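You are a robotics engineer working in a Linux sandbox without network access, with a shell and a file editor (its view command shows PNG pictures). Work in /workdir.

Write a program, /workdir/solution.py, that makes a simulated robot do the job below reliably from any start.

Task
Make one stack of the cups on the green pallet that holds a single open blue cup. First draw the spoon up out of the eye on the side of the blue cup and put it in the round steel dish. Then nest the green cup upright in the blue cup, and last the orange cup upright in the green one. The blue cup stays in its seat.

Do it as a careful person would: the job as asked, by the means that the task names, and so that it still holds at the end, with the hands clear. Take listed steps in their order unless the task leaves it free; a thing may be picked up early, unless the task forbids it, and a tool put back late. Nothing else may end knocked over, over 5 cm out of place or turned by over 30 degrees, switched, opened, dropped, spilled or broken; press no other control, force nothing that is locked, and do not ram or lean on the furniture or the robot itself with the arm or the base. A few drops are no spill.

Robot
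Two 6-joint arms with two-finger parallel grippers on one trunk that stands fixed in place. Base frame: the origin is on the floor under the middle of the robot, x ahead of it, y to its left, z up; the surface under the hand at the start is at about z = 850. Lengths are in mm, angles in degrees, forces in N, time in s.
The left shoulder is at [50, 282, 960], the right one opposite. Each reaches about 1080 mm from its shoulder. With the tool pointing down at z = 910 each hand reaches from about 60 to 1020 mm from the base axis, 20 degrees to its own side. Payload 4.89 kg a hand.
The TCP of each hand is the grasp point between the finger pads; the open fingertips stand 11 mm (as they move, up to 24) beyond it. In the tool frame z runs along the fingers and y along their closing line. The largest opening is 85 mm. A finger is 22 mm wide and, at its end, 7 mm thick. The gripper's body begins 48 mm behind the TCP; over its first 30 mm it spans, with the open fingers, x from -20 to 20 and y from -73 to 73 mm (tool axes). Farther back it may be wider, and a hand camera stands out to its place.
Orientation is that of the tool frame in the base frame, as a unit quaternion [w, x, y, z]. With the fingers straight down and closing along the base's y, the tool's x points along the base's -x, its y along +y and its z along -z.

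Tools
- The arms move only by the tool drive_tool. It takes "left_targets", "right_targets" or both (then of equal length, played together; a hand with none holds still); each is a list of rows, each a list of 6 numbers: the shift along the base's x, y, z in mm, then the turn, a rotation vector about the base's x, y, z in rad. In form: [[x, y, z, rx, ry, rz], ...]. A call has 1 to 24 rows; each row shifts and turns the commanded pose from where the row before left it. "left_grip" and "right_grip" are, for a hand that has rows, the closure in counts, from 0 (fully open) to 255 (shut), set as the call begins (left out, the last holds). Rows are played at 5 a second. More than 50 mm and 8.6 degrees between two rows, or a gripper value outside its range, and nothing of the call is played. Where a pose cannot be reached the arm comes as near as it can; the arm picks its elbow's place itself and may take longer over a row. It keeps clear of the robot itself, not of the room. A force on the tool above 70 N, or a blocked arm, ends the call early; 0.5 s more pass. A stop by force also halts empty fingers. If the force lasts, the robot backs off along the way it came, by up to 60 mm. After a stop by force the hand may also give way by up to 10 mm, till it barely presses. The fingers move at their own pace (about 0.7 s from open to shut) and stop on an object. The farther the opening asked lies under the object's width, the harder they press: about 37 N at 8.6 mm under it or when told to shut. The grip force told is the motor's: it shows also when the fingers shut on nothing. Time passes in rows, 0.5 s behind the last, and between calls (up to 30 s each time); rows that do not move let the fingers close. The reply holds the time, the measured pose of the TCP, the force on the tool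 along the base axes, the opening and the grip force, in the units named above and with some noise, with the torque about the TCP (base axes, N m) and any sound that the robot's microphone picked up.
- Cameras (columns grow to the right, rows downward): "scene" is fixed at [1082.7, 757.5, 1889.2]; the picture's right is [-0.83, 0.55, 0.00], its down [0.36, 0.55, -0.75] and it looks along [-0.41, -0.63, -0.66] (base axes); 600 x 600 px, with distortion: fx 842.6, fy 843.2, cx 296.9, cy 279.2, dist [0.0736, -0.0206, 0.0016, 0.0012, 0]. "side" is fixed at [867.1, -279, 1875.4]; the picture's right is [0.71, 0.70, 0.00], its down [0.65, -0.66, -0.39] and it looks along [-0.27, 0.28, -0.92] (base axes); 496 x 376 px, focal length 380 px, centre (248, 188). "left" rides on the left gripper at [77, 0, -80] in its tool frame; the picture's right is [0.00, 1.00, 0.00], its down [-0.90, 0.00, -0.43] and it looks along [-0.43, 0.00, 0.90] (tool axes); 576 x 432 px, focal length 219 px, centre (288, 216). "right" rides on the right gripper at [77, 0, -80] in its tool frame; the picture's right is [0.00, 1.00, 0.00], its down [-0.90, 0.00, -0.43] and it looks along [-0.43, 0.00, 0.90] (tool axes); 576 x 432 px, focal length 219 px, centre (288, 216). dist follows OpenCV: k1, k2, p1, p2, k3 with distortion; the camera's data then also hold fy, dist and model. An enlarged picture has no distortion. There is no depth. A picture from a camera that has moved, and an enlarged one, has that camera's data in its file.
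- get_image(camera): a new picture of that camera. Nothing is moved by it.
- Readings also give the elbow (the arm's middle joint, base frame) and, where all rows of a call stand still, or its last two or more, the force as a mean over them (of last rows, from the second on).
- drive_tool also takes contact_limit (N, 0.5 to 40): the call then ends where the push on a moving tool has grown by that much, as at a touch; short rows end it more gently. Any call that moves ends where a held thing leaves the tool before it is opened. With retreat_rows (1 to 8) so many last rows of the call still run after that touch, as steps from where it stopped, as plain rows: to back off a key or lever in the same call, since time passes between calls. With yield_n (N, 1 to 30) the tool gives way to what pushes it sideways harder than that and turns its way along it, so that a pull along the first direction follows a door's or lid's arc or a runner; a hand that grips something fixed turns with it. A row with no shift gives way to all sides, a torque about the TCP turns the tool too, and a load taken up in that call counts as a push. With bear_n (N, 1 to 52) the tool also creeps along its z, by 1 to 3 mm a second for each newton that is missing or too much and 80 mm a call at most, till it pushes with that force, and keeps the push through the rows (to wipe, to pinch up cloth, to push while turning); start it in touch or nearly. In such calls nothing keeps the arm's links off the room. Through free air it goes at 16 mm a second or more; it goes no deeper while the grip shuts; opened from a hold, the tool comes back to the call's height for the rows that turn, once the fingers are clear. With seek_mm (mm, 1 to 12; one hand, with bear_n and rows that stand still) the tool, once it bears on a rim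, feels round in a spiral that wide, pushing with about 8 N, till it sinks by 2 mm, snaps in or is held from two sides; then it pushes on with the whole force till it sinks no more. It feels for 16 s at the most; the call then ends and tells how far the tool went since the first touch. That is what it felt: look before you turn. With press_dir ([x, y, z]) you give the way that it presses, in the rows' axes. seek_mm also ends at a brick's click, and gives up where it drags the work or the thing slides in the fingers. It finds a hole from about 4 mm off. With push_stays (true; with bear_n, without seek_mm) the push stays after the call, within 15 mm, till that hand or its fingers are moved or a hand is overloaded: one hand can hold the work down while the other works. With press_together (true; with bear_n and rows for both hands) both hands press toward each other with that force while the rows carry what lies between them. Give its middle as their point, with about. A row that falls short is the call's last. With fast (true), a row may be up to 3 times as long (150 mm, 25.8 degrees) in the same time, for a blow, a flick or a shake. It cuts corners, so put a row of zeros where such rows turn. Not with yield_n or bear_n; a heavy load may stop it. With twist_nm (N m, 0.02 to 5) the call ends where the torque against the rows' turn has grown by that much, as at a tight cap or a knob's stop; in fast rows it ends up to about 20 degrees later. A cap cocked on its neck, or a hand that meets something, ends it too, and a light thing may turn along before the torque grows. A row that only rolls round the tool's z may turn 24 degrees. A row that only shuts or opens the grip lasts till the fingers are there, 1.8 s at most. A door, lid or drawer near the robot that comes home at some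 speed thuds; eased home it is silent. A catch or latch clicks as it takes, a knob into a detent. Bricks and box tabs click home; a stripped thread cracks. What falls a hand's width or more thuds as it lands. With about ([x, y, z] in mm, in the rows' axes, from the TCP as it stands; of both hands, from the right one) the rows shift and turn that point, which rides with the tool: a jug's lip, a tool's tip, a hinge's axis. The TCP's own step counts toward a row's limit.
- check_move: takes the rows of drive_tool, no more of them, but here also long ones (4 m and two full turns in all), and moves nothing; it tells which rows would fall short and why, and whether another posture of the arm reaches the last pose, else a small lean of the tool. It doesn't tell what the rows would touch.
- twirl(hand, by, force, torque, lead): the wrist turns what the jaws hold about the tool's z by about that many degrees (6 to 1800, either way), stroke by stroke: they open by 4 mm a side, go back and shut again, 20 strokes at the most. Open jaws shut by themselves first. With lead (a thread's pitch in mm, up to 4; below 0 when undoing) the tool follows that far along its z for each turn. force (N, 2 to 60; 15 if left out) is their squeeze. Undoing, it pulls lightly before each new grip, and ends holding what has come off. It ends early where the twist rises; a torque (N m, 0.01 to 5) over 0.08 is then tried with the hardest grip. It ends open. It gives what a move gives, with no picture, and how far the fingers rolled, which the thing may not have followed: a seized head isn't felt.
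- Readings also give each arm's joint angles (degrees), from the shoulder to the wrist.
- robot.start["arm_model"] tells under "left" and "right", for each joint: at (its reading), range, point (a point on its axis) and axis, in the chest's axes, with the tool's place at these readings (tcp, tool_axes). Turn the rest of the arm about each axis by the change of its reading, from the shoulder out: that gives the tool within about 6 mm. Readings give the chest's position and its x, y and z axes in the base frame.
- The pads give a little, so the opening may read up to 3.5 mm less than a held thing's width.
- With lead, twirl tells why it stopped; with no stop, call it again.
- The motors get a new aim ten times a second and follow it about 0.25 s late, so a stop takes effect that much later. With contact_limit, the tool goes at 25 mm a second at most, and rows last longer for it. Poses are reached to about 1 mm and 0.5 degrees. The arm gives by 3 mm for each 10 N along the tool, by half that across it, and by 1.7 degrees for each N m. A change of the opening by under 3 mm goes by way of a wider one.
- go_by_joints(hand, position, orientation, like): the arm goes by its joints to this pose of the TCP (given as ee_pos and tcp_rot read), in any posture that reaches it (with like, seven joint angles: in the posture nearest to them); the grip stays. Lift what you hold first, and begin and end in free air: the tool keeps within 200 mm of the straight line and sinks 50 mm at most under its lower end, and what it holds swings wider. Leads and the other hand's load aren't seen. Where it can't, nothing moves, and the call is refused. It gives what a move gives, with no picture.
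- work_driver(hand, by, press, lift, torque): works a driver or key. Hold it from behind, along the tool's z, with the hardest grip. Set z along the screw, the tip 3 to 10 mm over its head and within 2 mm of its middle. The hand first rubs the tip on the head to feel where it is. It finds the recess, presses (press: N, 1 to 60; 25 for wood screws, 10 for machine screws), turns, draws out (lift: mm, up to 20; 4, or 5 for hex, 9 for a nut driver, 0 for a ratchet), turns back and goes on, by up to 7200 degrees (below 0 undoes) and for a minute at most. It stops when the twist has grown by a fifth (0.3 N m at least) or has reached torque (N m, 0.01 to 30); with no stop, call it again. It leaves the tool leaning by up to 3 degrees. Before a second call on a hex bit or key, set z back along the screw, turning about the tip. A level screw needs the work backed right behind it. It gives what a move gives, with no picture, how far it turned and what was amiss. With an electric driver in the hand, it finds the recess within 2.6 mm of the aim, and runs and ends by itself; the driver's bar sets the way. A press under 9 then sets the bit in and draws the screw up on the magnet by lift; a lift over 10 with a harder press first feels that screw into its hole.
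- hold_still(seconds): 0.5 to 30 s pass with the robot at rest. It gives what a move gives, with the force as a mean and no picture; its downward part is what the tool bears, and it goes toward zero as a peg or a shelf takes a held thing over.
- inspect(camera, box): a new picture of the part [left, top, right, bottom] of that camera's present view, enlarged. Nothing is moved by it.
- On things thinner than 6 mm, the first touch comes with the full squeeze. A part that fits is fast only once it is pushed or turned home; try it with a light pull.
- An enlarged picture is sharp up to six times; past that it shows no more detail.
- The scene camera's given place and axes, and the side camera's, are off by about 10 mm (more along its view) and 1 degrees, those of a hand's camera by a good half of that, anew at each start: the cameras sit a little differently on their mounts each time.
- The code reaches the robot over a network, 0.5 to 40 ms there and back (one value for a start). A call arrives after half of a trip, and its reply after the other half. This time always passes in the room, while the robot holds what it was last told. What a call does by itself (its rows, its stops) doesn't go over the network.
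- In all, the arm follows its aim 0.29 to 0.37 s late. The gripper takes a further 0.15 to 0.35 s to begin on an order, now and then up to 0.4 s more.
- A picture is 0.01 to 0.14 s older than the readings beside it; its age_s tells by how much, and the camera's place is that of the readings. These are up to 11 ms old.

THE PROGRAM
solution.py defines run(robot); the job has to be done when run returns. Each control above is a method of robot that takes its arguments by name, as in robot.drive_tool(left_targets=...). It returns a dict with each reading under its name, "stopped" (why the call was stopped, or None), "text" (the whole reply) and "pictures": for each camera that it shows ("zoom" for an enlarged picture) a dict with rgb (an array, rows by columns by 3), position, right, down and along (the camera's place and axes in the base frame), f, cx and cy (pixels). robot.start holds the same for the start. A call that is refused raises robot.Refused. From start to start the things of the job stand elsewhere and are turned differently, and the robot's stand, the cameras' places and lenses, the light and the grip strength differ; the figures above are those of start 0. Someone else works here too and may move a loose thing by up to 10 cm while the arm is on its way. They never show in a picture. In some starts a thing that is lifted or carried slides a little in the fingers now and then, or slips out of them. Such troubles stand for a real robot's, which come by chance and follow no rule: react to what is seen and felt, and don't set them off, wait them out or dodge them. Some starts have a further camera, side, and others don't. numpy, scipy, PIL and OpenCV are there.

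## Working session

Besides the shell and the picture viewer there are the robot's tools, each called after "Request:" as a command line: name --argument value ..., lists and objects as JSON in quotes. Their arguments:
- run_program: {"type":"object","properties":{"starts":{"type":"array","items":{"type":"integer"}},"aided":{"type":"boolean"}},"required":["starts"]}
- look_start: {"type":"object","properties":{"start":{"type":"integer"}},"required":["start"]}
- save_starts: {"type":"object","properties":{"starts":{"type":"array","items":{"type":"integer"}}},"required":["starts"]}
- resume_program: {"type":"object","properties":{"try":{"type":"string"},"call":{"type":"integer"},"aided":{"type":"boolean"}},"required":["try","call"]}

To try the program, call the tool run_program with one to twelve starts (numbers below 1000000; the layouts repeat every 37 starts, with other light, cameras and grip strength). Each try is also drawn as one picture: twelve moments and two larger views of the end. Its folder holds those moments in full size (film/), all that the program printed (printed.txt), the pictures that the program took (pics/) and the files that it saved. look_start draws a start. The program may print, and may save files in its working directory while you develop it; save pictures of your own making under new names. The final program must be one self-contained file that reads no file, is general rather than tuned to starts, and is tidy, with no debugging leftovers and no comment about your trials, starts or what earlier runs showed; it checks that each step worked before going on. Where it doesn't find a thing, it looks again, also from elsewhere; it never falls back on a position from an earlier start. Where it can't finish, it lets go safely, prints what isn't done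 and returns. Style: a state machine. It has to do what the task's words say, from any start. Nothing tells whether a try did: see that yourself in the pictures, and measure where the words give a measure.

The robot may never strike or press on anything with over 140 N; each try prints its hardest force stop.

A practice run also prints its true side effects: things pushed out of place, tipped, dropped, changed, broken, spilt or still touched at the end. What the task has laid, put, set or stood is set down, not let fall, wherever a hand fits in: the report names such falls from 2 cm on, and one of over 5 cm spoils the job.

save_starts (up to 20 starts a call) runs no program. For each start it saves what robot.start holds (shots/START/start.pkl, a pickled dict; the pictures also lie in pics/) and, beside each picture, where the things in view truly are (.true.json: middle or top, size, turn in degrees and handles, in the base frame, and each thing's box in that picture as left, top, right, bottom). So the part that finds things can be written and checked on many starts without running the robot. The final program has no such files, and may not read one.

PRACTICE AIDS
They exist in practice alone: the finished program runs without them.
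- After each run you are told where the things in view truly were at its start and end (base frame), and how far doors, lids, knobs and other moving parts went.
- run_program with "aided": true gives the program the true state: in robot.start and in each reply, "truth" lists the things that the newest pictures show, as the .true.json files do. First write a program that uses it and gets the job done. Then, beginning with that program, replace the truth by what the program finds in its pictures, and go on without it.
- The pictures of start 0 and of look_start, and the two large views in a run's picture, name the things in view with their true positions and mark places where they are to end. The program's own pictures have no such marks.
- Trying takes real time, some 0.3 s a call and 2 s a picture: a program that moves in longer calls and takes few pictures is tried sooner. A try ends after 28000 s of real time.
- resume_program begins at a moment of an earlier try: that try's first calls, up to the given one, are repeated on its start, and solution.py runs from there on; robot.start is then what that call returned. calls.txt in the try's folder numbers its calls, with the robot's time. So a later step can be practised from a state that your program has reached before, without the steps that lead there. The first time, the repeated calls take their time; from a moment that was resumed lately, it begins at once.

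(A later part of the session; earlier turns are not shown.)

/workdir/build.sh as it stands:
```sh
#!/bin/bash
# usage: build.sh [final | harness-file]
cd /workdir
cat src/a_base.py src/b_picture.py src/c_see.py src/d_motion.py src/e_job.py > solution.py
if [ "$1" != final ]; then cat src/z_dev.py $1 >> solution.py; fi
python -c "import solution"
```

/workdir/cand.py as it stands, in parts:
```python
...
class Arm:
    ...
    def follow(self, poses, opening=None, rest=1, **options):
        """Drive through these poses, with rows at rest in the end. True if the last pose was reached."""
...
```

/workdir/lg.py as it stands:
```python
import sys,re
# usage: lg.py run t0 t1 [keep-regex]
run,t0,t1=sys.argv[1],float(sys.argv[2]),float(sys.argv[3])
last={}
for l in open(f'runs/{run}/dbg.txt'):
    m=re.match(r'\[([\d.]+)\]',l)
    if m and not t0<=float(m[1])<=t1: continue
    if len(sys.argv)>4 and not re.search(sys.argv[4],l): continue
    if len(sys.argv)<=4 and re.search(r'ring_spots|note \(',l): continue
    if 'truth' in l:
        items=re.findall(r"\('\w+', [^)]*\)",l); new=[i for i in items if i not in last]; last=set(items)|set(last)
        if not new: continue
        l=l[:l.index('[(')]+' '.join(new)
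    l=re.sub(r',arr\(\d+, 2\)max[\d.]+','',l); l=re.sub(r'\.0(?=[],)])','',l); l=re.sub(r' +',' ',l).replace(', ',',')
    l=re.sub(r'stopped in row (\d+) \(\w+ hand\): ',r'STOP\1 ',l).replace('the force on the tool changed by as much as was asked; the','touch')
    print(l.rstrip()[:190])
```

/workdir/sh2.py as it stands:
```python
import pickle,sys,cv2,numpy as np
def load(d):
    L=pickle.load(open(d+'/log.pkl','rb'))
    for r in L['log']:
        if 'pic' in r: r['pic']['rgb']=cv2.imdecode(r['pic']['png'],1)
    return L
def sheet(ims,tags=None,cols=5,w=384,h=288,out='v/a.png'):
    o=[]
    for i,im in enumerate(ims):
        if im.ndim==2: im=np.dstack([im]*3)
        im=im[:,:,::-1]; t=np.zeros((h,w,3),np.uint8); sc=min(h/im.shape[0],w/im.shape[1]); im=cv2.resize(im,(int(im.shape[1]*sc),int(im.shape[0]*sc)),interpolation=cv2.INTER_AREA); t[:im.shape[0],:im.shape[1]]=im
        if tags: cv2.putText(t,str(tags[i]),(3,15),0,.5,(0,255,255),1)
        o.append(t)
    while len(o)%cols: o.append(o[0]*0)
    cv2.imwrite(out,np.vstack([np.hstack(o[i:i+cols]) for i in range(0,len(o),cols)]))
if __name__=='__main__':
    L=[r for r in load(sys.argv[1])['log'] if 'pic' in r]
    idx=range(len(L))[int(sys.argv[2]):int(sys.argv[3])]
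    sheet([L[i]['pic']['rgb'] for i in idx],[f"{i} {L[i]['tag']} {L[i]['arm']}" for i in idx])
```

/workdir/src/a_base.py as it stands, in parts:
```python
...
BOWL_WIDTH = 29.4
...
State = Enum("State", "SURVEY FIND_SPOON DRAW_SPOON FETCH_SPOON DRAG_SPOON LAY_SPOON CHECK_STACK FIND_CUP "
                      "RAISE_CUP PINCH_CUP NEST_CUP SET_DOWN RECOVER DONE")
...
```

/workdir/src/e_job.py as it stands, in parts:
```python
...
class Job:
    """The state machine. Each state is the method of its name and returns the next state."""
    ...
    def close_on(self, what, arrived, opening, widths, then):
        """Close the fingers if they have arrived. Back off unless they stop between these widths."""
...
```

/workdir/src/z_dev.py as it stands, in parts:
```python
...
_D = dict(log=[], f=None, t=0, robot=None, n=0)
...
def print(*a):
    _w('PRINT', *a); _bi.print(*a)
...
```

View /workdir/v/a.png

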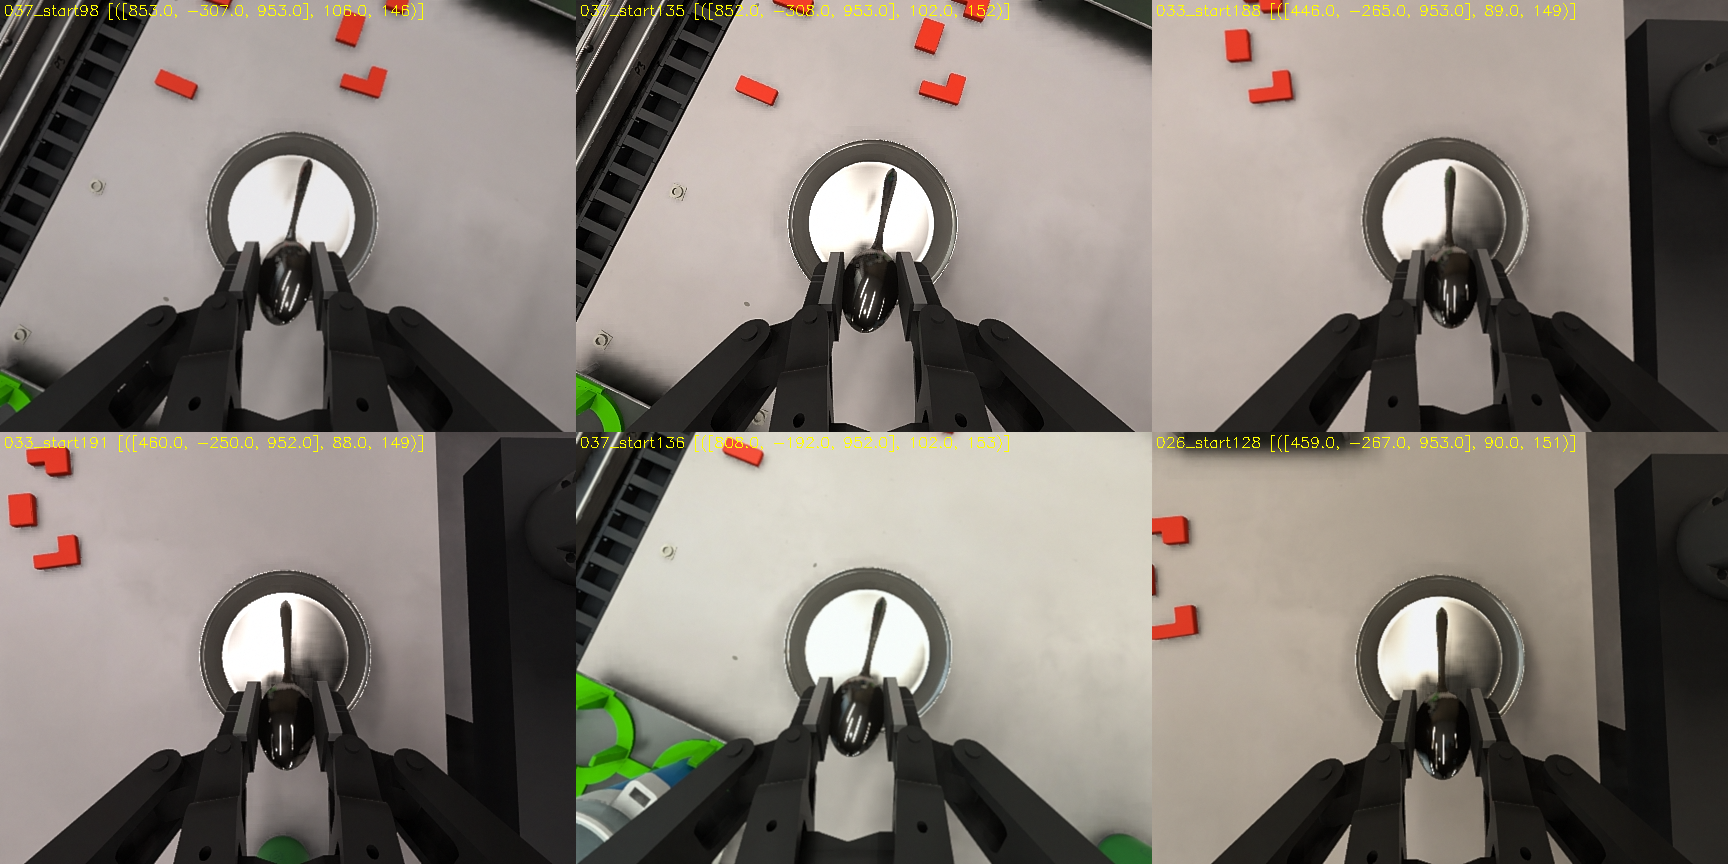

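```bash
cd /workdir && python lg.py 026_start128 60 110 'STATE|truth|go|PRINT' | cut -c1-150 | head -20; cat runs/026_start128/printed.txt; grep -n "" runs/026_start128/calls.txt | sed -n 44,58p; cat mkresume.py; cat h_dish.py; cat > solution.py <<'EOF'
def run(robot):
    robot.hold_still(seconds=1)
EOF
```

```text
[61.4] go right [783,84,980] n 10 err [-0.4,0.2,1] post [709,18,-57] w 43.4 0.0
[63.3] go right [783,84,981] n 1 err [0,-0.2,0] post [708,18,-57] w 29.0 10.5
[66.8] go right [780,68,1069] n 14 err [0.5,0.1,-0.4] post [729,17,-58] w 29.0 10.6
[66.8] STATE lay_spoon
[72.4] go right [459,-238,982] n 21 err [0.3,-0.6,-0.6] post [456,-10,-67] w 29.0 10.8
[72.4] truth 14 ('cof',[459,-267,953],90,151) ('ste',[459,-274,871],13,0) ('cup',[661,69,898],-168,0) ('cup',[792,134,925],-100,0) ('cup',[332,164,898
[74.7] go right [459,-238,889] n 20 err [0.5,-0.5,61.1] post [438,-10,-67] w 25.0 0.1 STOP9 the held thing left the tool; the commanded pose is now th
[74.7] PRINT lay_spoon: the load has slipped out of the fingers
[74.7] STATE recover
[76.7] go right [460,-238,950] n 1 err [0.1,-0.1,0] post [438,-10,-67] w 42.2 0.0
[78.6] go right [459,-215,994] n 6 err [0.1,0.3,-0.7] post [476,-11,-64] w 42.2 0.1
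[78.6] STATE survey
[83.7] go right [437,-235,1248] n 22 err [0.6,-0.4,-0.3] post [531,20,33] w 85.1 0.0
[87.5] go right [462,-368,1273] n 15 err [-1,0.3,-0.7] post [571,-10,-107] w 85.1 0.0
[91.5] go right [340,-560,1240] n 16 err [0.5,-0.7,0.5] post [554,0,-52] w 85.1 0.0
[94.5] go left [437,235,1248] n 11 err [-1.1,-0.6,-0.2] post [532,20,-33] w 85.3 0.1
[98.3] go left [462,368,1273] n 15 err [1,-0.8,0.3] post [572,-10,106] w 85.3 0.1
[98.3] STATE find_spoon
[103.3] go left [340,560,1240] n 16 err [-0.7,0.8,-0.4] post [553,-0,53] w 85.3 0.0
[106.8] go right [491,-226,1078] n 13 err [-1.1,0.7,-2.2] post [535,-7,-48] w 85.1 0.1
lay_spoon: the load has slipped out of the fingers
Done: the spoon is in the dish and the cups are stacked.
44:44 58.7 s drive_tool
45:45 61.4 s drive_tool
46:46 63.3 s drive_tool
47:47 66.8 s drive_tool
48:48 66.9 s check_move
49:49 72.4 s drive_tool
50:50 72.5 s inspect
51:51 74.7 s drive_tool
52:52 76.7 s drive_tool
53:53 78.6 s drive_tool
54:54 78.6 s check_move
55:55 83.7 s drive_tool
56:56 83.8 s get_image
57:57 83.8 s check_move
58:58 87.5 s drive_tool
# usage: mkresume.py run time state  -> writes h_resume.py, prints the call to resume at
import sys,pickle,base64,re,numpy as np
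from sh2 import load
run,t0,state=sys.argv[1],float(sys.argv[2]),sys.argv[3]
LL=load('runs/'+run); snap=[s for s in LL['snaps'] if s['t']>=t0 and s['state']==state][0]
hand=[r['pic'] for r in LL['log'] if r['arm']=='right' and r['pic']['f']<230][0]
views={k:dict(shape=hand['rgb'].shape,cx=hand['cx'],cy=hand['cy'],f=hand['f']) for k in {r['arm'] for r in LL['log']}|{'left','right'}}
start={k:v for k,v in LL['start'].items() if k!='truth'}
blob=base64.b64encode(pickle.dumps((snap,start,views))).decode()
open('h_resume.py','w').write(f'''

import base64 as _b64
_snap, _start, _views = _pk.loads(_b64.b64decode("{blob}"))
_pinit0 = _Proxy.__init__
def _pinit1(s, r):
    _pinit0(s, r); s.start = {{**_start, **r.start, 'pictures': {{k: dict(v, rgb=np.zeros(v['shape'], np.uint8)) for k, v in _views.items()}}}}
_Proxy.__init__ = _pinit1
def _harness(job):
    job.__dict__.update(_snap['job']); job.troubles.clear(); job.room.things, job.room.table = _snap['things'], _snap['table']
    if 'refuted' in _snap['job']: job.doubted = []
    for a, d in zip(job.arms, _snap['arms']):
        a.mount, a.calibrated = d['mount'], d['calibrated']; a.reply = {{**d['reply'], **job.robot._r.start}}
        if a.name == _snap['arm']: job.arm = a
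    first = [getattr(Job, '{state}')]; sv = Job.survey
    def survey(s): return (first.pop() if first else sv)(s)
    Job.survey = survey
    job.run()
''')
calls=[l.split() for l in open(f'runs/{run}/calls.txt')]
print(snap['t'],[c for c in calls if abs(float(c[1])-snap['t'])<0.06])


# dev harness: make the program's idea of the dish wrong, as if someone had moved it; then leave the spoon on the rim once
def _harness(job):
    rng = np.random.default_rng(int(abs(job.robot.start['pictures']['scene']['position'][0] * 1e4)))
    todo = {'move', 'rim'}
    lay, feel = Job.lay_spoon, Job.feel_toward
    def lay_spoon(s):
        if 'move' in todo:
            todo.discard('move'); off = rng.uniform(70, 100) * heading(rng.uniform(-130, -50))
            _w('FAKE DISH MOVE', off.round()); job.note('dish', job.places['dish'] + off)
        return lay(s)
    def feel_toward(s, pose, force):
        if 'rim' in todo and _D['state'] == 'lay_spoon':
            todo.discard('rim'); off = (rng.choice([45, 58, 70, -70, -85]) * unit(flat(pose[1][:, 0])) + rng.uniform(-20, 20) * pose[1][:, 1])
            _w('RIM LAY', off.round(), round(off @ unit(flat(pose[1][:, 0])))); s.arm.shift(off, 20); feel(s, (pose[0] + off, pose[1]), 2) if False else s.arm.move((pose[0] + off, pose[1]), 5, contact_limit=1.5); return 0
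        return feel(s, pose, force)
    def check_stack(s): return State.DONE
    Job.lay_spoon, Job.feel_toward, Job.check_stack = lay_spoon, feel_toward, check_stack
    job.run()
```

Request:
resume_program --try "026_start128" --call 53 --aided true

```text
start 128: the program ran to its end; ended at 80 s after 1 calls; force stops 0; side effects: none; picture: runs/038_start128/film.png
truly, at the start (base frame, mm): coffee spoon middle [784.0, 93.0, 942.0], turned -24.0 degrees; steel parts dish middle [459.0, -274.0, 871.0], turned 13.0 degrees; cup middle [661.0, 69.0, 898.0], turned -168.0 degrees; cup middle [792.0, 132.0, 925.0], turned -100.0 degrees; cup middle [332.0, 164.0, 898.0], turned -175.0 degrees
truly, at the end (base frame, mm): coffee spoon middle [462.0, -295.0, 878.0], turned 85.0 degrees; steel parts dish middle [459.0, -274.0, 871.0], turned 13.0 degrees; cup middle [661.0, 69.0, 898.0], turned -168.0 degrees; cup middle [792.0, 134.0, 925.0], turned -100.0 degrees; cup middle [332.0, 164.0, 898.0], turned -175.0 degrees; L-shaped puzzle piece middle [738.0, -314.0, 853.0], turned -172.0 degrees; puzzle tile middle [774.0, -359.0, 853.0], turned -84.0 degrees; stepped puzzle piece middle [750.0, -412.0, 853.0], turned -174.0 degrees; cup pallet middle [650.0, -605.0, 875.0], turned -90.0 degrees
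```

Request:
resume_program --try "037_start98" --call 55 --aided true

```text
start 98: the program ran to its end; ended at 78 s after 1 calls; force stops 0; side effects: spoon was dropped, not set down; coffee spoon was let fall 7 cm into its place; picture: runs/039_start98/film.png
truly, at the start (base frame, mm): coffee spoon middle [894.0, -72.0, 942.0], turned -24.0 degrees; steel parts dish middle [856.0, -311.0, 871.0], turned 104.0 degrees; cup middle [636.0, -132.0, 898.0], turned -51.0 degrees; cup middle [902.0, -33.0, 925.0], turned -100.0 degrees; cup middle [824.0, 210.0, 898.0], turned -162.0 degrees
truly, at the end (base frame, mm): coffee spoon middle [846.0, -311.0, 867.0], turned 105.0 degrees; steel parts dish middle [856.0, -311.0, 871.0], turned 104.0 degrees; cup middle [636.0, -132.0, 898.0], turned -51.0 degrees; cup middle [902.0, -33.0, 925.0], turned -100.0 degrees; cup middle [824.0, 210.0, 898.0], turned -162.0 degrees; L-shaped puzzle piece middle [849.0, -479.0, 853.0], turned -172.0 degrees; puzzle bar middle [1029.0, -388.0, 853.0], turned -178.0 degrees; puzzle tile middle [885.0, -524.0, 853.0], turned -84.0 degrees; cup pallet middle [960.0, 29.0, 875.0], turned -90.0 degrees; puzzle bar middle [1038.0, -497.0, 853.0], turned -176.0 degrees; stepped puzzle piece middle [861.0, -577.0, 853.0], turned -174.0 degrees
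```

```bash
cd /workdir && grep -n -i -E "grip|squeez" exp2.py exp3.py exp4.py aided.py | head -30; python mkresume.py 037_start98 50 draw_spoon; cat > h_sq.py <<'EOF'

SQ = 9.0
def _cob(self, arrived):
    self.close_on("the spoon's bowl", arrived, BOWL_WIDTH - SQ, (BOWL_WIDTH - 2.5, BOWL_WIDTH + 3), State.FIND_SPOON)
Job.close_on_bowl = _cob
def check_stack(s): return State.DONE
Job.check_stack = check_stack
Job.rest = lambda s, a: None
EOF
cat h_resume.py h_sq.py > h_tmp.py; ./build.sh h_tmp.py
```

```text
exp2.py:16:        a.go(P-z*60+UP*60,R,grip=48); a.go(P-z*40,R);  a.go(P,R,step=8,contact_limit=6)
exp2.py:17:        a.grip(0); sp('gripped')
exp2.py:31:        a.grip(40); a.go(P2-z2*60,R2,step=15); sp('released')
exp3.py:22:        a.go(P-z*60+UP*60,R,grip=22); a.go(P-z*40,R);  a.go(P,R,step=8,contact_limit=6)
exp3.py:23:        a.grip(0); sp('gripped')
exp3.py:38:        a.grip(24); a.go(a.aim[0]-z2*60,R2,step=15); sp('released')
exp3.py:52:            a.go([P[0],P[1],1100],R,grip=26); a.go(P-R[:,2]*60,R); cup=near(a.pic('precup'),'cup',c)
exp3.py:55:        a.go(P,R,step=8,contact_limit=6); a.grip(0); sp('pinched','cup')
exp3.py:66:        a.grip(20); a.go(a.aim[0]-R2[:,2]*35,R2,step=8); a.pic('nested')
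exp4.py:26:        a.go(P-z*60+UP*60,R,grip=44); a.go(P-z*40,R);  a.go(P,R,step=8,contact_limit=6)
exp4.py:27:        a.grip(25.5); sp('gripped')
exp4.py:42:        a.grip(40); a.go(a.aim[0]-z2*60,R2,step=15); sp('released')
exp4.py:56:            a.go([P[0],P[1],1100],R,grip=26); a.go(P-R[:,2]*70,R); cup=near(a.pic('precup'),'cup',c)
exp4.py:59:        a.go(P,R,step=8,contact_limit=6); a.grip(0); sp('pinched','cup')
exp4.py:70:        a.grip(20); a.go(a.aim[0]-R2[:,2]*45,R2,step=8); a.pic('nested')
aided.py:15:    def width(s): return s.last[s.n+'_gripper_width']
aided.py:22:    def go(s,p,R,step=35,grip=None,rest=1,**k):
aided.py:33:            if grip is not None: a[s.n+'_grip']=int(np.clip(255-grip*3,0,255))
aided.py:40:    def grip(s,w,rest=4): s.go(*s.aim,grip=w,rest=rest)
aided.py:63:    a.go(P-z*60+UP*60,R,grip=48); a.go(P-z*40,R); a.pic('pre'); a.go(P,R,step=8,contact_limit=6); a.pic('at')
aided.py:64:    a.grip(0); a.pic('gripped')
aided.py:73:    a.grip(40); a.go(P2-z2*60,R2,step=15); a.pic('released'); a.go(P2+UP*220,R2)
aided.py:85:            a.go([P[0],P[1],1100],R,grip=26); a.go(P-R[:,2]*60,R); cup=near(a.pic('precup'),'cup',c)
aided.py:88:        a.go(P,R,step=8,contact_limit=6); a.grip(0); a.pic('pinched')
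aided.py:99:        a.grip(20); a.go(a.aim[0]-R2[:,2]*35,R2,step=8); a.pic('nested')
50.4 [['39', '50.4', 's', 'drive_tool'], ['40', '50.4', 's', 'inspect']]
```

Request:
resume_program --try "037_start98" --call 40 --aided true

```text
start 98: the program ran to its end; ended at 96 s after 32 calls; force stops 0; side effects: spoon was dropped, not set down; coffee spoon was let fall 9 cm into its place; picture: runs/040_start98/film.png
truly, at the start (base frame, mm): coffee spoon middle [894.0, -72.0, 942.0], turned -24.0 degrees; steel parts dish middle [856.0, -311.0, 871.0], turned 104.0 degrees; cup middle [636.0, -132.0, 898.0], turned -51.0 degrees; cup middle [902.0, -33.0, 925.0], turned -100.0 degrees; cup middle [824.0, 210.0, 898.0], turned -162.0 degrees
truly, at the end (base frame, mm): coffee spoon middle [861.0, -312.0, 867.0], turned 112.0 degrees; steel parts dish middle [856.0, -311.0, 871.0], turned 104.0 degrees; cup middle [636.0, -132.0, 898.0], turned -51.0 degrees; cup middle [902.0, -33.0, 925.0], turned -101.0 degrees; cup middle [824.0, 210.0, 898.0], turned -162.0 degrees; L-shaped puzzle piece middle [849.0, -479.0, 853.0], turned -172.0 degrees; puzzle bar middle [1029.0, -388.0, 853.0], turned -178.0 degrees; puzzle tile middle [885.0, -524.0, 853.0], turned -84.0 degrees; cup pallet middle [960.0, 29.0, 875.0], turned -90.0 degrees; puzzle bar middle [1038.0, -497.0, 853.0], turned -176.0 degrees; stepped puzzle piece middle [861.0, -577.0, 853.0], turned -174.0 degrees
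lay_spoon: the load has slipped out of the fingers
Not done: the green cup is not nested; the orange cup is not nested.
```

```bash
cd /workdir && python lg.py 040_start98 50 80 'STATE|truth|go|PRINT' | cut -c1-150 | head -20; ls runs | head -12 | tr '\n' ' '; cat runs/00[234]*/printed.txt | cut -c1-200 | grep -E "gripped|drawn|over|spoon" | head -40
```

```text
[55] go right [818,-259,1080] n 19 err [-0.1,-0.9,-0.5] post [740,4,-115] w 85.0 0.0
[55] truth 0 ('cof',[894,-72,942],-24,90) ('ste',[856,-311,871],104,0) ('cup',[636,-132,898],-51,0) ('cup',[902,-33,925],-100,0) ('cup',[824,210,898],
[58.6] go right [881,-108,1020] n 14 err [0.6,0.1,-1.9] post [713,19,-74] w 44.0 0.0
[61.3] go right [892,-84,983] n 10 err [1.9,-0.3,1.6] post [721,20,-72] w 44.0 0.1
[62.3] go right [892,-84,983] n 2 err [0.4,-0.9,0.6] post [718,20,-71] w 44.0 0.1
[64.3] go right [892,-84,984] n 1 err [0,0,0] post [719,20,-72] w 29.1 33.0
[67.7] go right [889,-100,1072] n 14 err [-1,1.7,-0.5] post [739,19,-73] w 29.1 31.3
[67.7] STATE lay_spoon
[71.5] go right [845,-276,982] n 15 err [-1.2,8.2,10.1] post [711,8,-107] w 17.9 0.1 STOP17 the held thing left the tool; the commanded pose is now th
[71.5] PRINT lay_spoon: the load has slipped out of the fingers
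[71.5] STATE recover
[73.1] go right [844,-268,992] n 1 err [0.1,0.1,-0.1] post [711,8,-107] w 42.0 0.2
[75.1] go right [835,-249,1037] n 7 err [-0.5,0.8,1.8] post [726,7,-105] w 42.0 0.0
[75.1] STATE survey
002_start4 003_start3 004_start3 005_start0 005_start1 005_start2 005_start3 005_start4 005_start5 005_start6 005_start7 006_start0 [{'name': 'coffee spoon', 'centre': [794.0, 31.0, 942.0], 'size': [113.0, 30.0, 19.0], 'yaw': -24.0, 'tilt': 90, 'foot_top_z': [886.0, 999.0]}, {'name': 'steel parts dish', 'centre': [460.0, -295.0, 8
  PIC gripped [('coffee', [680.0, -7.0, 942.0], -10.0, 90, [886.0, 999.0]), ('steel ', [446.0, -271.0, 871.0], -67.0, 0, [850.0, 892.0]), ('cup', [362.0, 17.0, 898.0], -21.0, 0, [850.0, 945.0]), ('cup
  PIC over [('coffee', [630.0, -140.0, 853.0], -64.0, 174, [838.0, 869.0]), ('steel ', [446.0, -271.0, 871.0], -67.0, 0, [850.0, 892.0]), ('cup', [362.0, 17.0, 898.0], -21.0, 0, [850.0, 945.0]), ('cup
```

```bash
cd /workdir && sed -n 1,45p exp3.py | cut -c1-200; cut -c1-130 runs/003_start3/printed.txt | head -30; ls runs/003_start3 runs/003_start3/pics | head -40 | tr '\n' ' '
```

```text
_f=[]
def print(*a):
    if not _f: _f.append(open('dbg.txt','w'))
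    _f[0].write(' '.join(str(x) for x in a)+'\n'); _f[0].flush()
def run(robot):
    _f.clear()
    A={n:Arm(robot,n) for n in('left','right')}; a=A['right']
    tr=robot.start['truth']
    cups=[t for t in tr if t['name']=='cup']; green,blue,orange=cups
    dish=np.array([t for t in tr if t['name']=='steel parts dish'][0]['centre'],float); dish[2]=864
    DOWN=np.diag([-1.,1,-1])
    park={'left':[400,480,1200],'right':[400,-480,1200]}
    A['left'].go(park['left'],DOWN)
    def sp(tag,name='coffee spoon'):
        p,R=a.pose(); t=min([t for t in a.pic(tag) if t['name']==name],key=lambda t:np.linalg.norm(t['centre']-p))
        print('HELD',name[:3],tag,np.round((np.array(t['centre'])-p)@R,1),t['centre'],t['tilt'],a.width(),a.last['stopped'])
    C=rim(blue)
    def spoon():
        er=heading(blue['yaw']); et=np.cross(UP,er); tau=np.radians(40)
        z=np.sin(tau)*et-np.cos(tau)*UP; R=frame(z,-et)
        P=C+53.7*er+et*1.5+UP*(2.5+11*np.sin(tau))-z*24+et*4
        a.go(P-z*60+UP*60,R,grip=22); a.go(P-z*40,R);  a.go(P,R,step=8,contact_limit=6)
        a.grip(0); sp('gripped')
        d=unit(UP+0.188*er)
        a.go(P+d*90,R,step=5); sp('out')
        if a.width()<2: return
        e=-er; el=np.radians(52)
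        z2=-(np.cos(el)*e+np.sin(el)*UP); R2=frame(z2,-e)
        def put(): return dish+e*42+UP*(3+11*np.cos(el)+4)-z2*24-R2@(R.T@er)*-6
        P2=put()
        a.go(P2+UP*190,R,step=30); sp('over')
        if a.width()<2: return
        a.go(P2+UP*110,R2); sp('turned')
        if a.width()<2: return
        t=a.pic('dish')
        dish[:2]=near(t,'steel parts dish',dish)['centre'][:2]; P2=put()
        a.go(P2+UP*30,R2); a.go(P2-UP*10,R2,step=3,contact_limit=4); sp('down'); print('DOWN',a.pose()[0]-P2)
        a.grip(24); a.go(a.aim[0]-z2*60,R2,step=15); sp('released')
    spoon()
    p,R=a.pose(); a.go(p+UP*120,R)
    top=C.copy()
    for cup in (green,orange):
        c=rim(cup)
        n=min(A,key=lambda n:np.linalg.norm((A[n].base-C)[:2])+.3*np.linalg.norm((A[n].base-c)[:2]))
        if A[n] is not a: a.go(park[a.n],DOWN); a=A[n]
move [ 661.   13. 1070.] err [ 0.6  0.8 -2.1] 0.11 None [25.4, 34.1, 0.0, 56.2, 90.2, 90.1, 25.4] []
move [ 661.   13. 1070.] err [ 0.2 -0.4  1. ] 0.11 None [25.3, 33.8, 0.0, 56.3, 90.2, 90.0, 25.3] []
{'right': ((432, 576, 3), 218.6, 288.0, 216.0)}
{'zoom': ((432, 576, 3), 655.9, 288.0, 222.0)}
move [ 603.   26. 1016.] err [-1.4 -1.5  1.5] 0.28 None [38.9, 24.4, 0.0, 98.5, 156.2, 122.0, 39.0] []
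move [ 603.   26. 1016.] err [0.  1.3 0.2] 0.24 None [39.1, 24.8, 0.0, 98.0, 155.9, 122.2, 39.1] []
{'right': ((432, 576, 3), 218.6, 288.0, 216.0)}
{'zoom': ((432, 576, 3), 655.9, 294.0, 219.0)}
move [ 630.   22. 1028.] err [ 0.1  0.4 -1.4] 0.45 None [33.9, 24.8, 0.0, 87.4, 134.7, 110.7, 39.9] []
move [ 630.   22. 1028.] err [ 0.3 -0.3  0.1] 0.31 None [33.7, 24.6, 0.0, 87.3, 134.3, 110.2, 39.9] []
{'right': ((432, 576, 3), 218.6, 288.0, 216.0)}
{'zoom': ((432, 576, 3), 655.9, 288.0, 219.0)}
move [ 674.  -13. 1049.] err [-0.4  1.4  0.6] 0.42 None [20.2, 29.5, 0.0, 67.9, 102.1, 81.0, -59.6] []
move [ 674.  -13. 1049.] err [ 1.1 -0.9 -0.5] 0.14 None [20.1, 29.4, 0.0, 68.3, 102.7, 81.4, -59.6] []
{'right': ((432, 576, 3), 218.6, 288.0, 216.0)}
{'zoom': ((432, 576, 3), 655.9, 285.0, 213.0)}
move [ 668.  -51. 1029.] err [ 0.  -0.7  0.7] 0.17 None [9.4, 21.3, 0.0, 91.4, 125.9, 57.3, -66.8] []
move [ 668.  -51. 1029.] err [-0.6 -0.2 -0.5] 0.07 None [9.4, 21.3, 0.0, 91.5, 126.0, 57.2, -66.7] []
{'right': ((432, 576, 3), 218.6, 288.0, 216.0)}
{'zoom': ((432, 576, 3), 655.9, 288.0, 216.0)}
move [ 654.   17. 1049.] err [1.6 1.6 1.4] 0.44 None [30.1, 27.2, 0.0, 75.5, 117.9, 102.7, -141.3] []
move [ 654.   17. 1049.] err [-0.2  0.3  0.6] 0.24 None [30.1, 26.8, 0.0, 76.2, 118.4, 102.6, -141.8] []
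{'right': ((432, 576, 3), 218.6, 288.0, 216.0)}
{'zoom': ((432, 576, 3), 655.9, 288.0, 216.0)}
move [ 679.  -11. 1069.] err [-17.5  19.4 -15. ] 69.23 None [25.5, 23.8, 0.0, 81.3, 125.3, 91.3, -175.5] []
move [ 679.  -11. 1069.] err [-17.9  20.8 -14.9] 69.36 None [25.6, 23.9, 0.0, 81.2, 125.3, 91.4, -175.3] []
{'right': ((432, 576, 3), 218.6, 288.0, 216.0)}
{'zoom': ((432, 576, 3), 655.9, 279.0, 192.0)}
move [ 685.   47. 1046.] err [-1.  -1.7 -0.6] 3.0 None [32.6, 65.4, 0.0, 1.1, 49.9, 108.9, -47.7] []
move [ 685.   47. 1046.] err [-1.1 -2.  -0.7] 2.06 None [32.5, 64.4, 0.0, 3.0, 50.9, 108.5, -46.8] []
runs/003_start3: calls.txt film film.png log.pkl pics printed.txt solution.py  runs/003_start3/pics: 000_left.json 000_left.png 000_right.json 000_right.png 000_scene.json 000_scene.png 000_side.json 000_side.png 003_right.json 003_right.png 004_zoom.json 004_zoom.png 008_right.json 008_right.png 009_zoom.json 009_zoom.png 012_right.json 012_right.png 013_zoom.json 013_zoom.png 017_right.json 017_right.png 018_zoom.json 018_zoom.png 021_right.json 021_right.png 022_zoom.json 022_zoom.png 026_right.json 026_right.png 
```

```bash
cd /workdir && for d in runs/00[4-9]* runs/010*; do echo "$d $(grep -c 'tau=np.radians(40)' $d/solution.py) $(grep -c 'grip(25.5)' $d/solution.py) $(grep -c 'grip=48' $d/solution.py)"; cat $d/dbg.txt $d/printed.txt 2>/dev/null | grep -E "HELD cof|DOWN" | cut -c1-120; done | head -120
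```

```text
runs/004_start3 0 0 1
runs/005_start0 0 0 1
DOWN [0.03966579 0.26577771 8.92812342]
runs/005_start1 0 0 1
DOWN [-0.46033421  0.16577771  9.02812342]
runs/005_start2 0 0 1
DOWN [1.23966579 1.16577771 8.82812342]
runs/005_start3 0 0 1
DOWN [-0.86033421 -0.63422229  9.12812342]
runs/005_start4 0 0 1
DOWN [0.03966579 0.36577771 9.42812342]
runs/005_start5 0 0 1
DOWN [ 1.33966579 -1.93422229  9.02812342]
runs/005_start6 0 0 1
DOWN [-0.26033421  1.66577771  8.82812342]
runs/005_start7 0 0 1
DOWN [-0.46033421  1.16577771  9.72812342]
runs/006_start0 1 0 0
HELD cof gripped [ 47.   -5.7 143.8] [903.0, 25.0, 861.0] 25 0.0 None
HELD cof out [103.5   9.9 211.3] [903.0, 24.0, 861.0] 24 0.0 None
DOWN [-0.99929141 -0.66556027 -1.94507932]
runs/006_start1 1 0 0
HELD cof gripped [31.2  6.4 49.8] [844.0, -139.0, 942.0] 90 6.9 None
HELD cof out [30.3  6.1 49.7] [841.0, -156.0, 1033.0] 90 6.9 None
HELD cof over [30.8  6.4 49.9] [870.0, -278.0, 1030.0] 89 6.9 None
HELD cof turned [30.6  6.2 50.2] [832.0, -321.0, 988.0] 91 6.9 None
HELD cof down [-92.  158.8 -32. ] [719.0, -164.0, 862.0] 166 0.0 stopped in row 14 (right hand): the held thing left the
DOWN [-0.96787382 -0.07143322 -4.28453432]
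HELD cof released [-93.  154.8  35.9] [722.0, -169.0, 853.0] 174 24.1 None
DOWN [-0.25582995  0.16159356  1.35492068]
DOWN [-0.25582995 -0.93840644 -0.84507932]
runs/006_start10 1 0 0
HELD cof gripped [30.4  6.4 51.6] [845.0, 77.0, 942.0] 89 6.7 None
HELD cof out [30.4  6.3 50.6] [840.0, 59.0, 1031.0] 89 6.7 None
HELD cof over [30.4  6.4 51. ] [829.0, 17.0, 1028.0] 89 6.7 None
HELD cof turned [ 55.  402.5 231.1] [931.0, 404.0, 855.0] 174 0.2 stopped in row 4 (right hand): the held thing left the
runs/006_start11 1 0 0
HELD cof gripped [30.7  7.1 49.9] [842.0, -91.0, 944.0] 87 6.8 None
HELD cof out [30.6  7.2 50.1] [838.0, -109.0, 1033.0] 87 6.8 None
HELD cof over [30.9  7.5 49.8] [651.0, -243.0, 1031.0] 88 6.8 None
HELD cof turned [30.6  7.  50.3] [625.0, -301.0, 986.0] 88 6.8 None
HELD cof down [32.   8.1 49.2] [624.0, -302.0, 875.0] 87 6.8 stopped in row 13 (right hand): the force on the tool chang
DOWN [-0.16787382 -0.57143322 -2.68453432]
HELD cof released [ 25.7   3.9 114.7] [628.0, -299.0, 867.0] 13 24.0 None
DOWN [ 0.93722266  0.58674066 -0.84507932]
DOWN [-1.58246501 -0.07386017 -1.04507932]
runs/006_start2 1 0 0
HELD cof gripped [31.7  5.6 52.2] [894.0, -114.0, 942.0] 90 6.7 None
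HELD cof out [30.6  6.1 52.2] [890.0, -131.0, 1031.0] 89 6.7 None
HELD cof over [31.   6.2 52.7] [630.0, -390.0, 1026.0] 89 6.7 None
HELD cof turned [362.1 963.  -28.9] [411.0, 595.0, 885.0] 104 0.0 stopped in row 3 (right hand): the held thing left the
DOWN [ 0.1764772  -0.07535672  0.15492068]
DOWN [-0.0235228  -1.37535672 -1.74507932]
runs/006_start3 1 0 0
HELD cof gripped [  3.3 132.1 191.1] [811.0, 99.0, 853.0] 174 0.2 None
HELD cof out [ 61.  149.7 259.7] [811.0, 99.0, 853.0] 174 0.2 None
runs/006_start4 1 0 0
HELD cof gripped [-10.5 114.5 135.2] [897.0, 125.0, 905.0] 72 0.1 None
HELD cof out [ 46.6 133.6 203.5] [897.0, 125.0, 905.0] 72 0.1 None
DOWN [0.91508421 1.05328341 2.85492068]
runs/006_start5 1 0 0
HELD cof gripped [30.7  5.8 49.8] [844.0, -58.0, 942.0] 90 7.0 None
HELD cof out [30.1  5.7 50.2] [840.0, -74.0, 1032.0] 90 7.0 None
HELD cof over [30.4  6.4 49.9] [733.0, -281.0, 1030.0] 90 7.0 None
HELD cof turned [29.9  5.8 49.7] [707.0, -339.0, 987.0] 89 7.0 None
HELD cof down [32.3  6.8 47.8] [705.0, -338.0, 875.0] 89 7.0 stopped in row 14 (right hand): the force on the tool chang
DOWN [-1.26787382 -0.17143322 -3.68453432]
HELD cof released [ 22.7  -1.2 112.6] [712.0, -335.0, 867.0] 13 24.0 None
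runs/006_start6 1 0 0
HELD cof gripped [31.4  6.1 50.4] [747.0, 45.0, 942.0] 89 7.1 None
HELD cof out [31.2  6.2 49.9] [742.0, 28.0, 1032.0] 89 7.1 None
HELD cof over [30.9  6.4 50.5] [486.0, -194.0, 1030.0] 89 7.1 None
HELD cof turned [ 71.5 471.9 221.3] [581.0, 261.0, 854.0] 174 0.0 stopped in row 3 (right hand): the held thing left the
DOWN [ 1.51454029 -0.07641163 -2.04507932]
DOWN [-0.98545971  0.22358837 -2.44507932]
runs/006_start7 1 0 0
HELD cof gripped [-22.2 276.6 207.1] [1030.0, 142.0, 855.0] 8 0.0 None
HELD cof out [ 35.1 294.5 275.6] [1030.0, 142.0, 855.0] 8 0.0 None
DOWN [ 0.2669907  -1.49074626  0.75492068]
DOWN [ 1.7669907   1.30925374 37.45492068]
runs/006_start8 1 0 0
HELD cof gripped [30.7  6.  50.9] [672.0, -7.0, 942.0] 89 6.6 None
HELD cof out [30.4  6.2 50.7] [669.0, -24.0, 1033.0] 89 6.6 None
HELD cof over [29.9  6.2 51.1] [548.0, -388.0, 1029.0] 89 6.6 None
HELD cof turned [-115.5  347.4  368.4] [884.0, -81.0, 856.0] 171 0.0 stopped in row 3 (right hand): the held thing left 
DOWN [ 0.61684788 -0.99743568 -0.94507932]
DOWN [-0.49279957  0.10937714 -4.24507932]
runs/006_start9 1 0 0
HELD cof gripped [30.5  6.6 52. ] [774.0, 45.0, 942.0] 89 7.0 None
HELD cof out [30.8  6.9 51.4] [771.0, 28.0, 1032.0] 88 7.0 None
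HELD cof over [30.9  7.  51.3] [652.0, -167.0, 1029.0] 88 7.0 None
HELD cof turned [342.  685.9 -23.9] [423.0, 539.0, 896.0] 46 0.1 stopped in row 3 (right hand): the held thing left the 
DOWN [-2.34019787  0.05094746  1.65492068]
DOWN [0.05980213 0.85094746 7.05492068]
runs/007_start0 0 1 0
HELD cof gripped [13.6  0.2 39.4] [859.0, 43.0, 942.0] 90 29.1 10.3 None
HELD cof out [13.7 -0.2 39.1] [857.0, 26.0, 1030.0] 90 29.1 10.6 None
HELD cof over [13.3  0.3 39.3] [666.0, -214.0, 1022.0] 90 29.1 10.5 None
HELD cof turned [13.2 -0.2 41.3] [659.0, -255.0, 952.0] 152 29.1 10.5 None
HELD cof down [24.5 -0.3 30.9] [657.0, -260.0, 874.0] 178 29.1 10.3 None
DOWN [-0. -0. -2.]
HELD cof released [22.5 -0.5 96. ] [657.0, -261.0, 867.0] 174 40.3 0.1 None
DOWN [ 0. -1. 11.]
DOWN [-0. -2. 12.]
runs/007_start10 0 1 0
HELD cof gripped [13.  -0.  39.1] [845.0, 76.0, 942.0] 90 29.4 10.3 None
HELD cof out [12.9  0.6 38.7] [842.0, 60.0, 1031.0] 90 29.4 10.1 None
HELD cof over [12.7 -0.  39.1] [812.0, 6.0, 1021.0] 90 29.4 10.5 None
HELD cof turned [12.8  0.4 38.7] [806.0, -24.0, 971.0] 131 29.4 10.6 None
HELD cof down [12.4  0.5 39. ] [802.0, -31.0, 924.0] 139 29.4 10.8 None
DOWN [-4. -3. 67.]
HELD cof released [ 4.7 -2.8 95.2] [804.0, -38.0, 869.0] 172 40.5 0.0 None
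DOWN [ 1.  1. 12.]
DOWN [ 2. -0. 11.]
runs/007_start3 0 1 0
HELD cof gripped [12.5  0.3 38.4] [680.0, -6.0, 942.0] 89 28.6 10.7 None
HELD cof out [12.2  0.3 38.2] [677.0, -22.0, 1030.0] 89 29.3 10.5 None
HELD cof over [15.4 -1.4 42.1] [457.0, -224.0, 1015.0] 90 29.3 10.9 None
HELD cof turned [14.6 -1.1 41.4] [447.0, -268.0, 952.0] 152 29.3 11.0 None
HELD cof down [25.6 -0.6 31.7] [446.0, -272.0, 874.0] 178 29.3 11.2 stopped in row 11 (right hand): the force on the too
```

```bash
cd /workdir && cat > h_stress.py <<'EOF'

SQ = 4.0
def _cob(self, arrived):
    self.close_on("the spoon's bowl", arrived, BOWL_WIDTH - SQ, (BOWL_WIDTH - 2.5, BOWL_WIDTH + 3), State.FIND_SPOON)
Job.close_on_bowl = _cob
_ft = Job.feel_toward
def _feel(s, pose, force):
    if _D['state'] == 'lay_spoon':
        p = s.arm.pose; W = []
        for k in range(20):
            W.append(f'{s.arm.opening}')
            s.arm.follow([(p[0] + np.array(d), p[1]) for d in ((-15, 0, 25), (-30, 0, 50), (-15, 15, 50), (0, 15, 25), (0, 0, 0))], rest=0)
            if not s.arm.gripping: W.append('LOST'); break
        _bi.print(s.arm.reply[s.arm.name + '_grasp_force'], ' '.join(w for i, w in enumerate(W) if i == 0 or w != W[i - 1]), 'n', len(W))
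        raise SystemExit
    return _ft(s, pose, force)
Job.feel_toward = _feel
def _harness(job):
    try: job.run()
    except SystemExit: pass
EOF
./build.sh h_stress.py
```

```text
(no output)
```

Request:
run_program --starts '[98,188,191,129,76,81,114,250]' --aided true

```text
start 98: the program ran to its end; ended at 106 s after 72 calls; force stops 0; side effects: spoon is still touched; picture: runs/041_start98/film.png
truly, at the start (base frame, mm): coffee spoon middle [894.0, -72.0, 942.0], turned -24.0 degrees; steel parts dish middle [856.0, -311.0, 871.0], turned 104.0 degrees; cup middle [636.0, -132.0, 898.0], turned -51.0 degrees; cup middle [902.0, -33.0, 925.0], turned -100.0 degrees; cup middle [824.0, 210.0, 898.0], turned -162.0 degrees
truly, at the end (base frame, mm): coffee spoon middle [851.0, -308.0, 954.0], turned 106.0 degrees; steel parts dish middle [856.0, -311.0, 871.0], turned 104.0 degrees; cup middle [636.0, -132.0, 898.0], turned -51.0 degrees; cup middle [901.0, -33.0, 925.0], turned -101.0 degrees; cup middle [824.0, 210.0, 898.0], turned -162.0 degrees; L-shaped puzzle piece middle [849.0, -479.0, 853.0], turned -172.0 degrees; puzzle bar middle [1029.0, -388.0, 853.0], turned -178.0 degrees; puzzle tile middle [885.0, -524.0, 853.0], turned -84.0 degrees; puzzle bar middle [1038.0, -497.0, 853.0], turned -176.0 degrees; stepped puzzle piece middle [861.0, -577.0, 853.0], turned -174.0 degrees; cup pallet middle [960.0, 29.0, 875.0], turned -90.0 degrees
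5.3 29.0 27.6 26.7 n 20

start 188: the program ran to its end; ended at 99 s after 70 calls; force stops 0; side effects: spoon is still touched; picture: runs/041_start188/film.png
truly, at the start (base frame, mm): coffee spoon middle [679.0, -7.0, 942.0], turned -24.0 degrees; steel parts dish middle [446.0, -271.0, 871.0], turned -67.0 degrees; cup middle [362.0, 17.0, 898.0], turned -21.0 degrees; cup middle [687.0, 32.0, 925.0], turned -100.0 degrees; cup middle [412.0, 367.0, 898.0], turned 112.0 degrees; puzzle tray middle [570.0, 370.0, 856.0], turned -88.0 degrees
truly, at the end (base frame, mm): coffee spoon middle [448.0, -267.0, 952.0], turned 92.0 degrees; steel parts dish middle [446.0, -271.0, 871.0], turned -67.0 degrees; cup middle [362.0, 17.0, 898.0], turned -21.0 degrees; cup middle [687.0, 34.0, 925.0], turned -101.0 degrees; cup middle [412.0, 367.0, 898.0], turned 112.0 degrees; L-shaped puzzle piece middle [634.0, -414.0, 853.0], turned -172.0 degrees; puzzle tile middle [670.0, -459.0, 853.0], turned -84.0 degrees; stepped puzzle piece middle [646.0, -512.0, 853.0], turned -174.0 degrees
10.1 29.4 n 20

start 191: the program ran to its end; ended at 104 s after 71 calls; force stops 0; side effects: spoon is still touched; picture: runs/041_start191/film.png
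truly, at the start (base frame, mm): coffee spoon middle [746.0, 43.0, 942.0], turned -24.0 degrees; steel parts dish middle [460.0, -255.0, 871.0], turned 30.0 degrees; cup middle [461.0, -36.0, 898.0], turned 111.0 degrees; cup middle [754.0, 82.0, 925.0], turned -100.0 degrees; cup middle [414.0, 182.0, 898.0], turned -172.0 degrees
truly, at the end (base frame, mm): coffee spoon middle [463.0, -251.0, 954.0], turned 90.0 degrees; steel parts dish middle [460.0, -255.0, 871.0], turned 30.0 degrees; cup middle [461.0, -36.0, 898.0], turned 111.0 degrees; cup middle [753.0, 84.0, 925.0], turned -100.0 degrees; cup middle [414.0, 182.0, 898.0], turned -172.0 degrees; L-shaped puzzle piece middle [700.0, -364.0, 853.0], turned -172.0 degrees; puzzle tile middle [737.0, -409.0, 853.0], turned -84.0 degrees; stepped puzzle piece middle [712.0, -462.0, 853.0], turned -174.0 degrees
5.9 28.5 28.1 27.7 n 20

start 129: the program ran to its end; ended at 101 s after 71 calls; force stops 0; side effects: spoon is still touched; picture: runs/041_start129/film.png
truly, at the start (base frame, mm): coffee spoon middle [794.0, -83.0, 942.0], turned -24.0 degrees; steel parts dish middle [665.0, -340.0, 871.0], turned -47.0 degrees; cup middle [497.0, -307.0, 898.0], turned 95.0 degrees; cup middle [802.0, -44.0, 925.0], turned -100.0 degrees; cup middle [431.0, 35.0, 898.0], turned -164.0 degrees
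truly, at the end (base frame, mm): coffee spoon middle [665.0, -322.0, 954.0], turned 73.0 degrees; steel parts dish middle [665.0, -340.0, 871.0], turned -47.0 degrees; cup middle [497.0, -307.0, 898.0], turned 95.0 degrees; cup middle [802.0, -42.0, 925.0], turned -101.0 degrees; cup middle [431.0, 35.0, 898.0], turned -164.0 degrees; L-shaped puzzle piece middle [749.0, -490.0, 853.0], turned -172.0 degrees; puzzle bar middle [929.0, -338.0, 853.0], turned -178.0 degrees; puzzle tile middle [785.0, -535.0, 853.0], turned -84.0 degrees; stepped puzzle piece middle [761.0, -588.0, 853.0], turned -174.0 degrees; puzzle bar middle [938.0, -446.0, 853.0], turned -176.0 degrees; cup pallet middle [600.0, -655.0, 875.0], turned -90.0 degrees; cup pallet middle [860.0, 18.0, 875.0], turned -90.0 degrees; suction tool middle [875.0, -658.0, 910.0], turned -152.0 degrees
15.6 28.9 n 20

start 76: the program ran to its end; ended at 100 s after 66 calls; force stops 0; side effects: spoon was dropped, not set down; coffee spoon was let fall 9 cm into its place; picture: runs/041_start76/film.png
truly, at the start (base frame, mm): coffee spoon middle [894.0, -115.0, 942.0], turned -24.0 degrees; steel parts dish middle [603.0, -447.0, 871.0], turned 171.0 degrees; cup middle [483.0, -157.0, 898.0], turned 172.0 degrees; cup middle [902.0, -76.0, 925.0], turned -100.0 degrees; cup middle [444.0, -6.0, 898.0], turned -116.0 degrees; cup pallet middle [700.0, -655.0, 875.0], turned -90.0 degrees
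truly, at the end (base frame, mm): coffee spoon middle [588.0, -443.0, 867.0], turned 90.0 degrees; steel parts dish middle [603.0, -447.0, 871.0], turned 171.0 degrees; cup middle [483.0, -157.0, 898.0], turned 172.0 degrees; cup middle [903.0, -75.0, 925.0], turned -103.0 degrees; cup middle [444.0, -6.0, 898.0], turned -116.0 degrees; cup pallet middle [700.0, -655.0, 875.0], turned -90.0 degrees; L-shaped puzzle piece middle [849.0, -522.0, 853.0], turned -172.0 degrees; puzzle tile middle [885.0, -567.0, 853.0], turned -84.0 degrees; stepped puzzle piece middle [861.0, -620.0, 853.0], turned -174.0 degrees
0.1 29.3 28.5 27.7 26.8 LOST n 16

start 81: the program ran to its end; ended at 105 s after 70 calls; force stops 0; side effects: spoon is still touched; picture: runs/041_start81/film.png
truly, at the start (base frame, mm): coffee spoon middle [844.0, -100.0, 942.0], turned -24.0 degrees; steel parts dish middle [550.0, -366.0, 871.0], turned -37.0 degrees; cup middle [617.0, -149.0, 898.0], turned 75.0 degrees; cup middle [852.0, -61.0, 925.0], turned -100.0 degrees; cup middle [396.0, -8.0, 898.0], turned 16.0 degrees
truly, at the end (base frame, mm): coffee spoon middle [547.0, -363.0, 950.0], turned 89.0 degrees; steel parts dish middle [550.0, -366.0, 871.0], turned -37.0 degrees; cup middle [617.0, -149.0, 898.0], turned 75.0 degrees; cup middle [850.0, -60.0, 925.0], turned -101.0 degrees; cup middle [396.0, -8.0, 898.0], turned 16.0 degrees; L-shaped puzzle piece middle [799.0, -507.0, 853.0], turned -172.0 degrees; cup pallet middle [650.0, -655.0, 875.0], turned -90.0 degrees; puzzle tile middle [835.0, -552.0, 853.0], turned -84.0 degrees; stepped puzzle piece middle [811.0, -605.0, 853.0], turned -174.0 degrees; puzzle bar middle [979.0, -338.0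, 853.0], turned -178.0 degrees
13.0 29.0 n 20

start 114: the program ran to its end; ended at 89 s after 63 calls; force stops 0; side effects: none; picture: runs/041_start114/film.png
truly, at the start (base frame, mm): coffee spoon middle [679.0, -7.0, 942.0], turned -24.0 degrees; steel parts dish middle [446.0, -271.0, 871.0], turned -67.0 degrees; cup middle [362.0, 17.0, 898.0], turned -21.0 degrees; cup middle [687.0, 32.0, 925.0], turned -100.0 degrees; cup middle [412.0, 367.0, 898.0], turned 112.0 degrees
truly, at the end (base frame, mm): coffee spoon middle [417.0, -300.0, 886.0], turned 88.0 degrees; steel parts dish middle [446.0, -271.0, 871.0], turned -67.0 degrees; cup middle [362.0, 17.0, 898.0], turned -21.0 degrees; cup middle [686.0, 34.0, 925.0], turned -100.0 degrees; cup middle [412.0, 367.0, 898.0], turned 112.0 degrees; L-shaped puzzle piece middle [634.0, -414.0, 853.0], turned -172.0 degrees; puzzle tile middle [670.0, -459.0, 853.0], turned -84.0 degrees; stepped puzzle piece middle [646.0, -512.0, 853.0], turned -174.0 degrees; cup lid middle [469.0, 703.0, 860.0], turned 110.0 degrees
1.9 29.1 LOST n 14

start 250: the program ran to its end; ended at 103 s after 71 calls; force stops 0; side effects: spoon is still touched; picture: runs/041_start250/film.png
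truly, at the start (base frame, mm): coffee spoon middle [794.0, -165.0, 942.0], turned -24.0 degrees; steel parts dish middle [598.0, -485.0, 871.0], turned -35.0 degrees; cup middle [776.0, -325.0, 898.0], turned 22.0 degrees; cup middle [802.0, -126.0, 925.0], turned -100.0 degrees; cup middle [495.0, 213.0, 898.0], turned -179.0 degrees
truly, at the end (base frame, mm): coffee spoon middle [601.0, -483.0, 945.0], turned 79.0 degrees; steel parts dish middle [598.0, -485.0, 871.0], turned -35.0 degrees; cup middle [776.0, -325.0, 898.0], turned 22.0 degrees; cup middle [803.0, -125.0, 925.0], turned -102.0 degrees; cup middle [495.0, 213.0, 898.0], turned -179.0 degrees; L-shaped puzzle piece middle [749.0, -572.0, 853.0], turned -172.0 degrees; puzzle tile middle [785.0, -616.0, 853.0], turned -84.0 degrees; cup pallet middle [600.0, -705.0, 875.0], turned -90.0 degrees; stepped puzzle piece middle [761.0, -670.0, 853.0], turned -174.0 degrees; puzzle bar middle [929.0, -388.0, 853.0], turned -178.0 degrees; puzzle bar middle [938.0, -496.0, 853.0], turned -176.0 degrees; suction tool middle [875.0, -708.0, 910.0], turned -152.0 degrees
11.6 29.4 n 20
```

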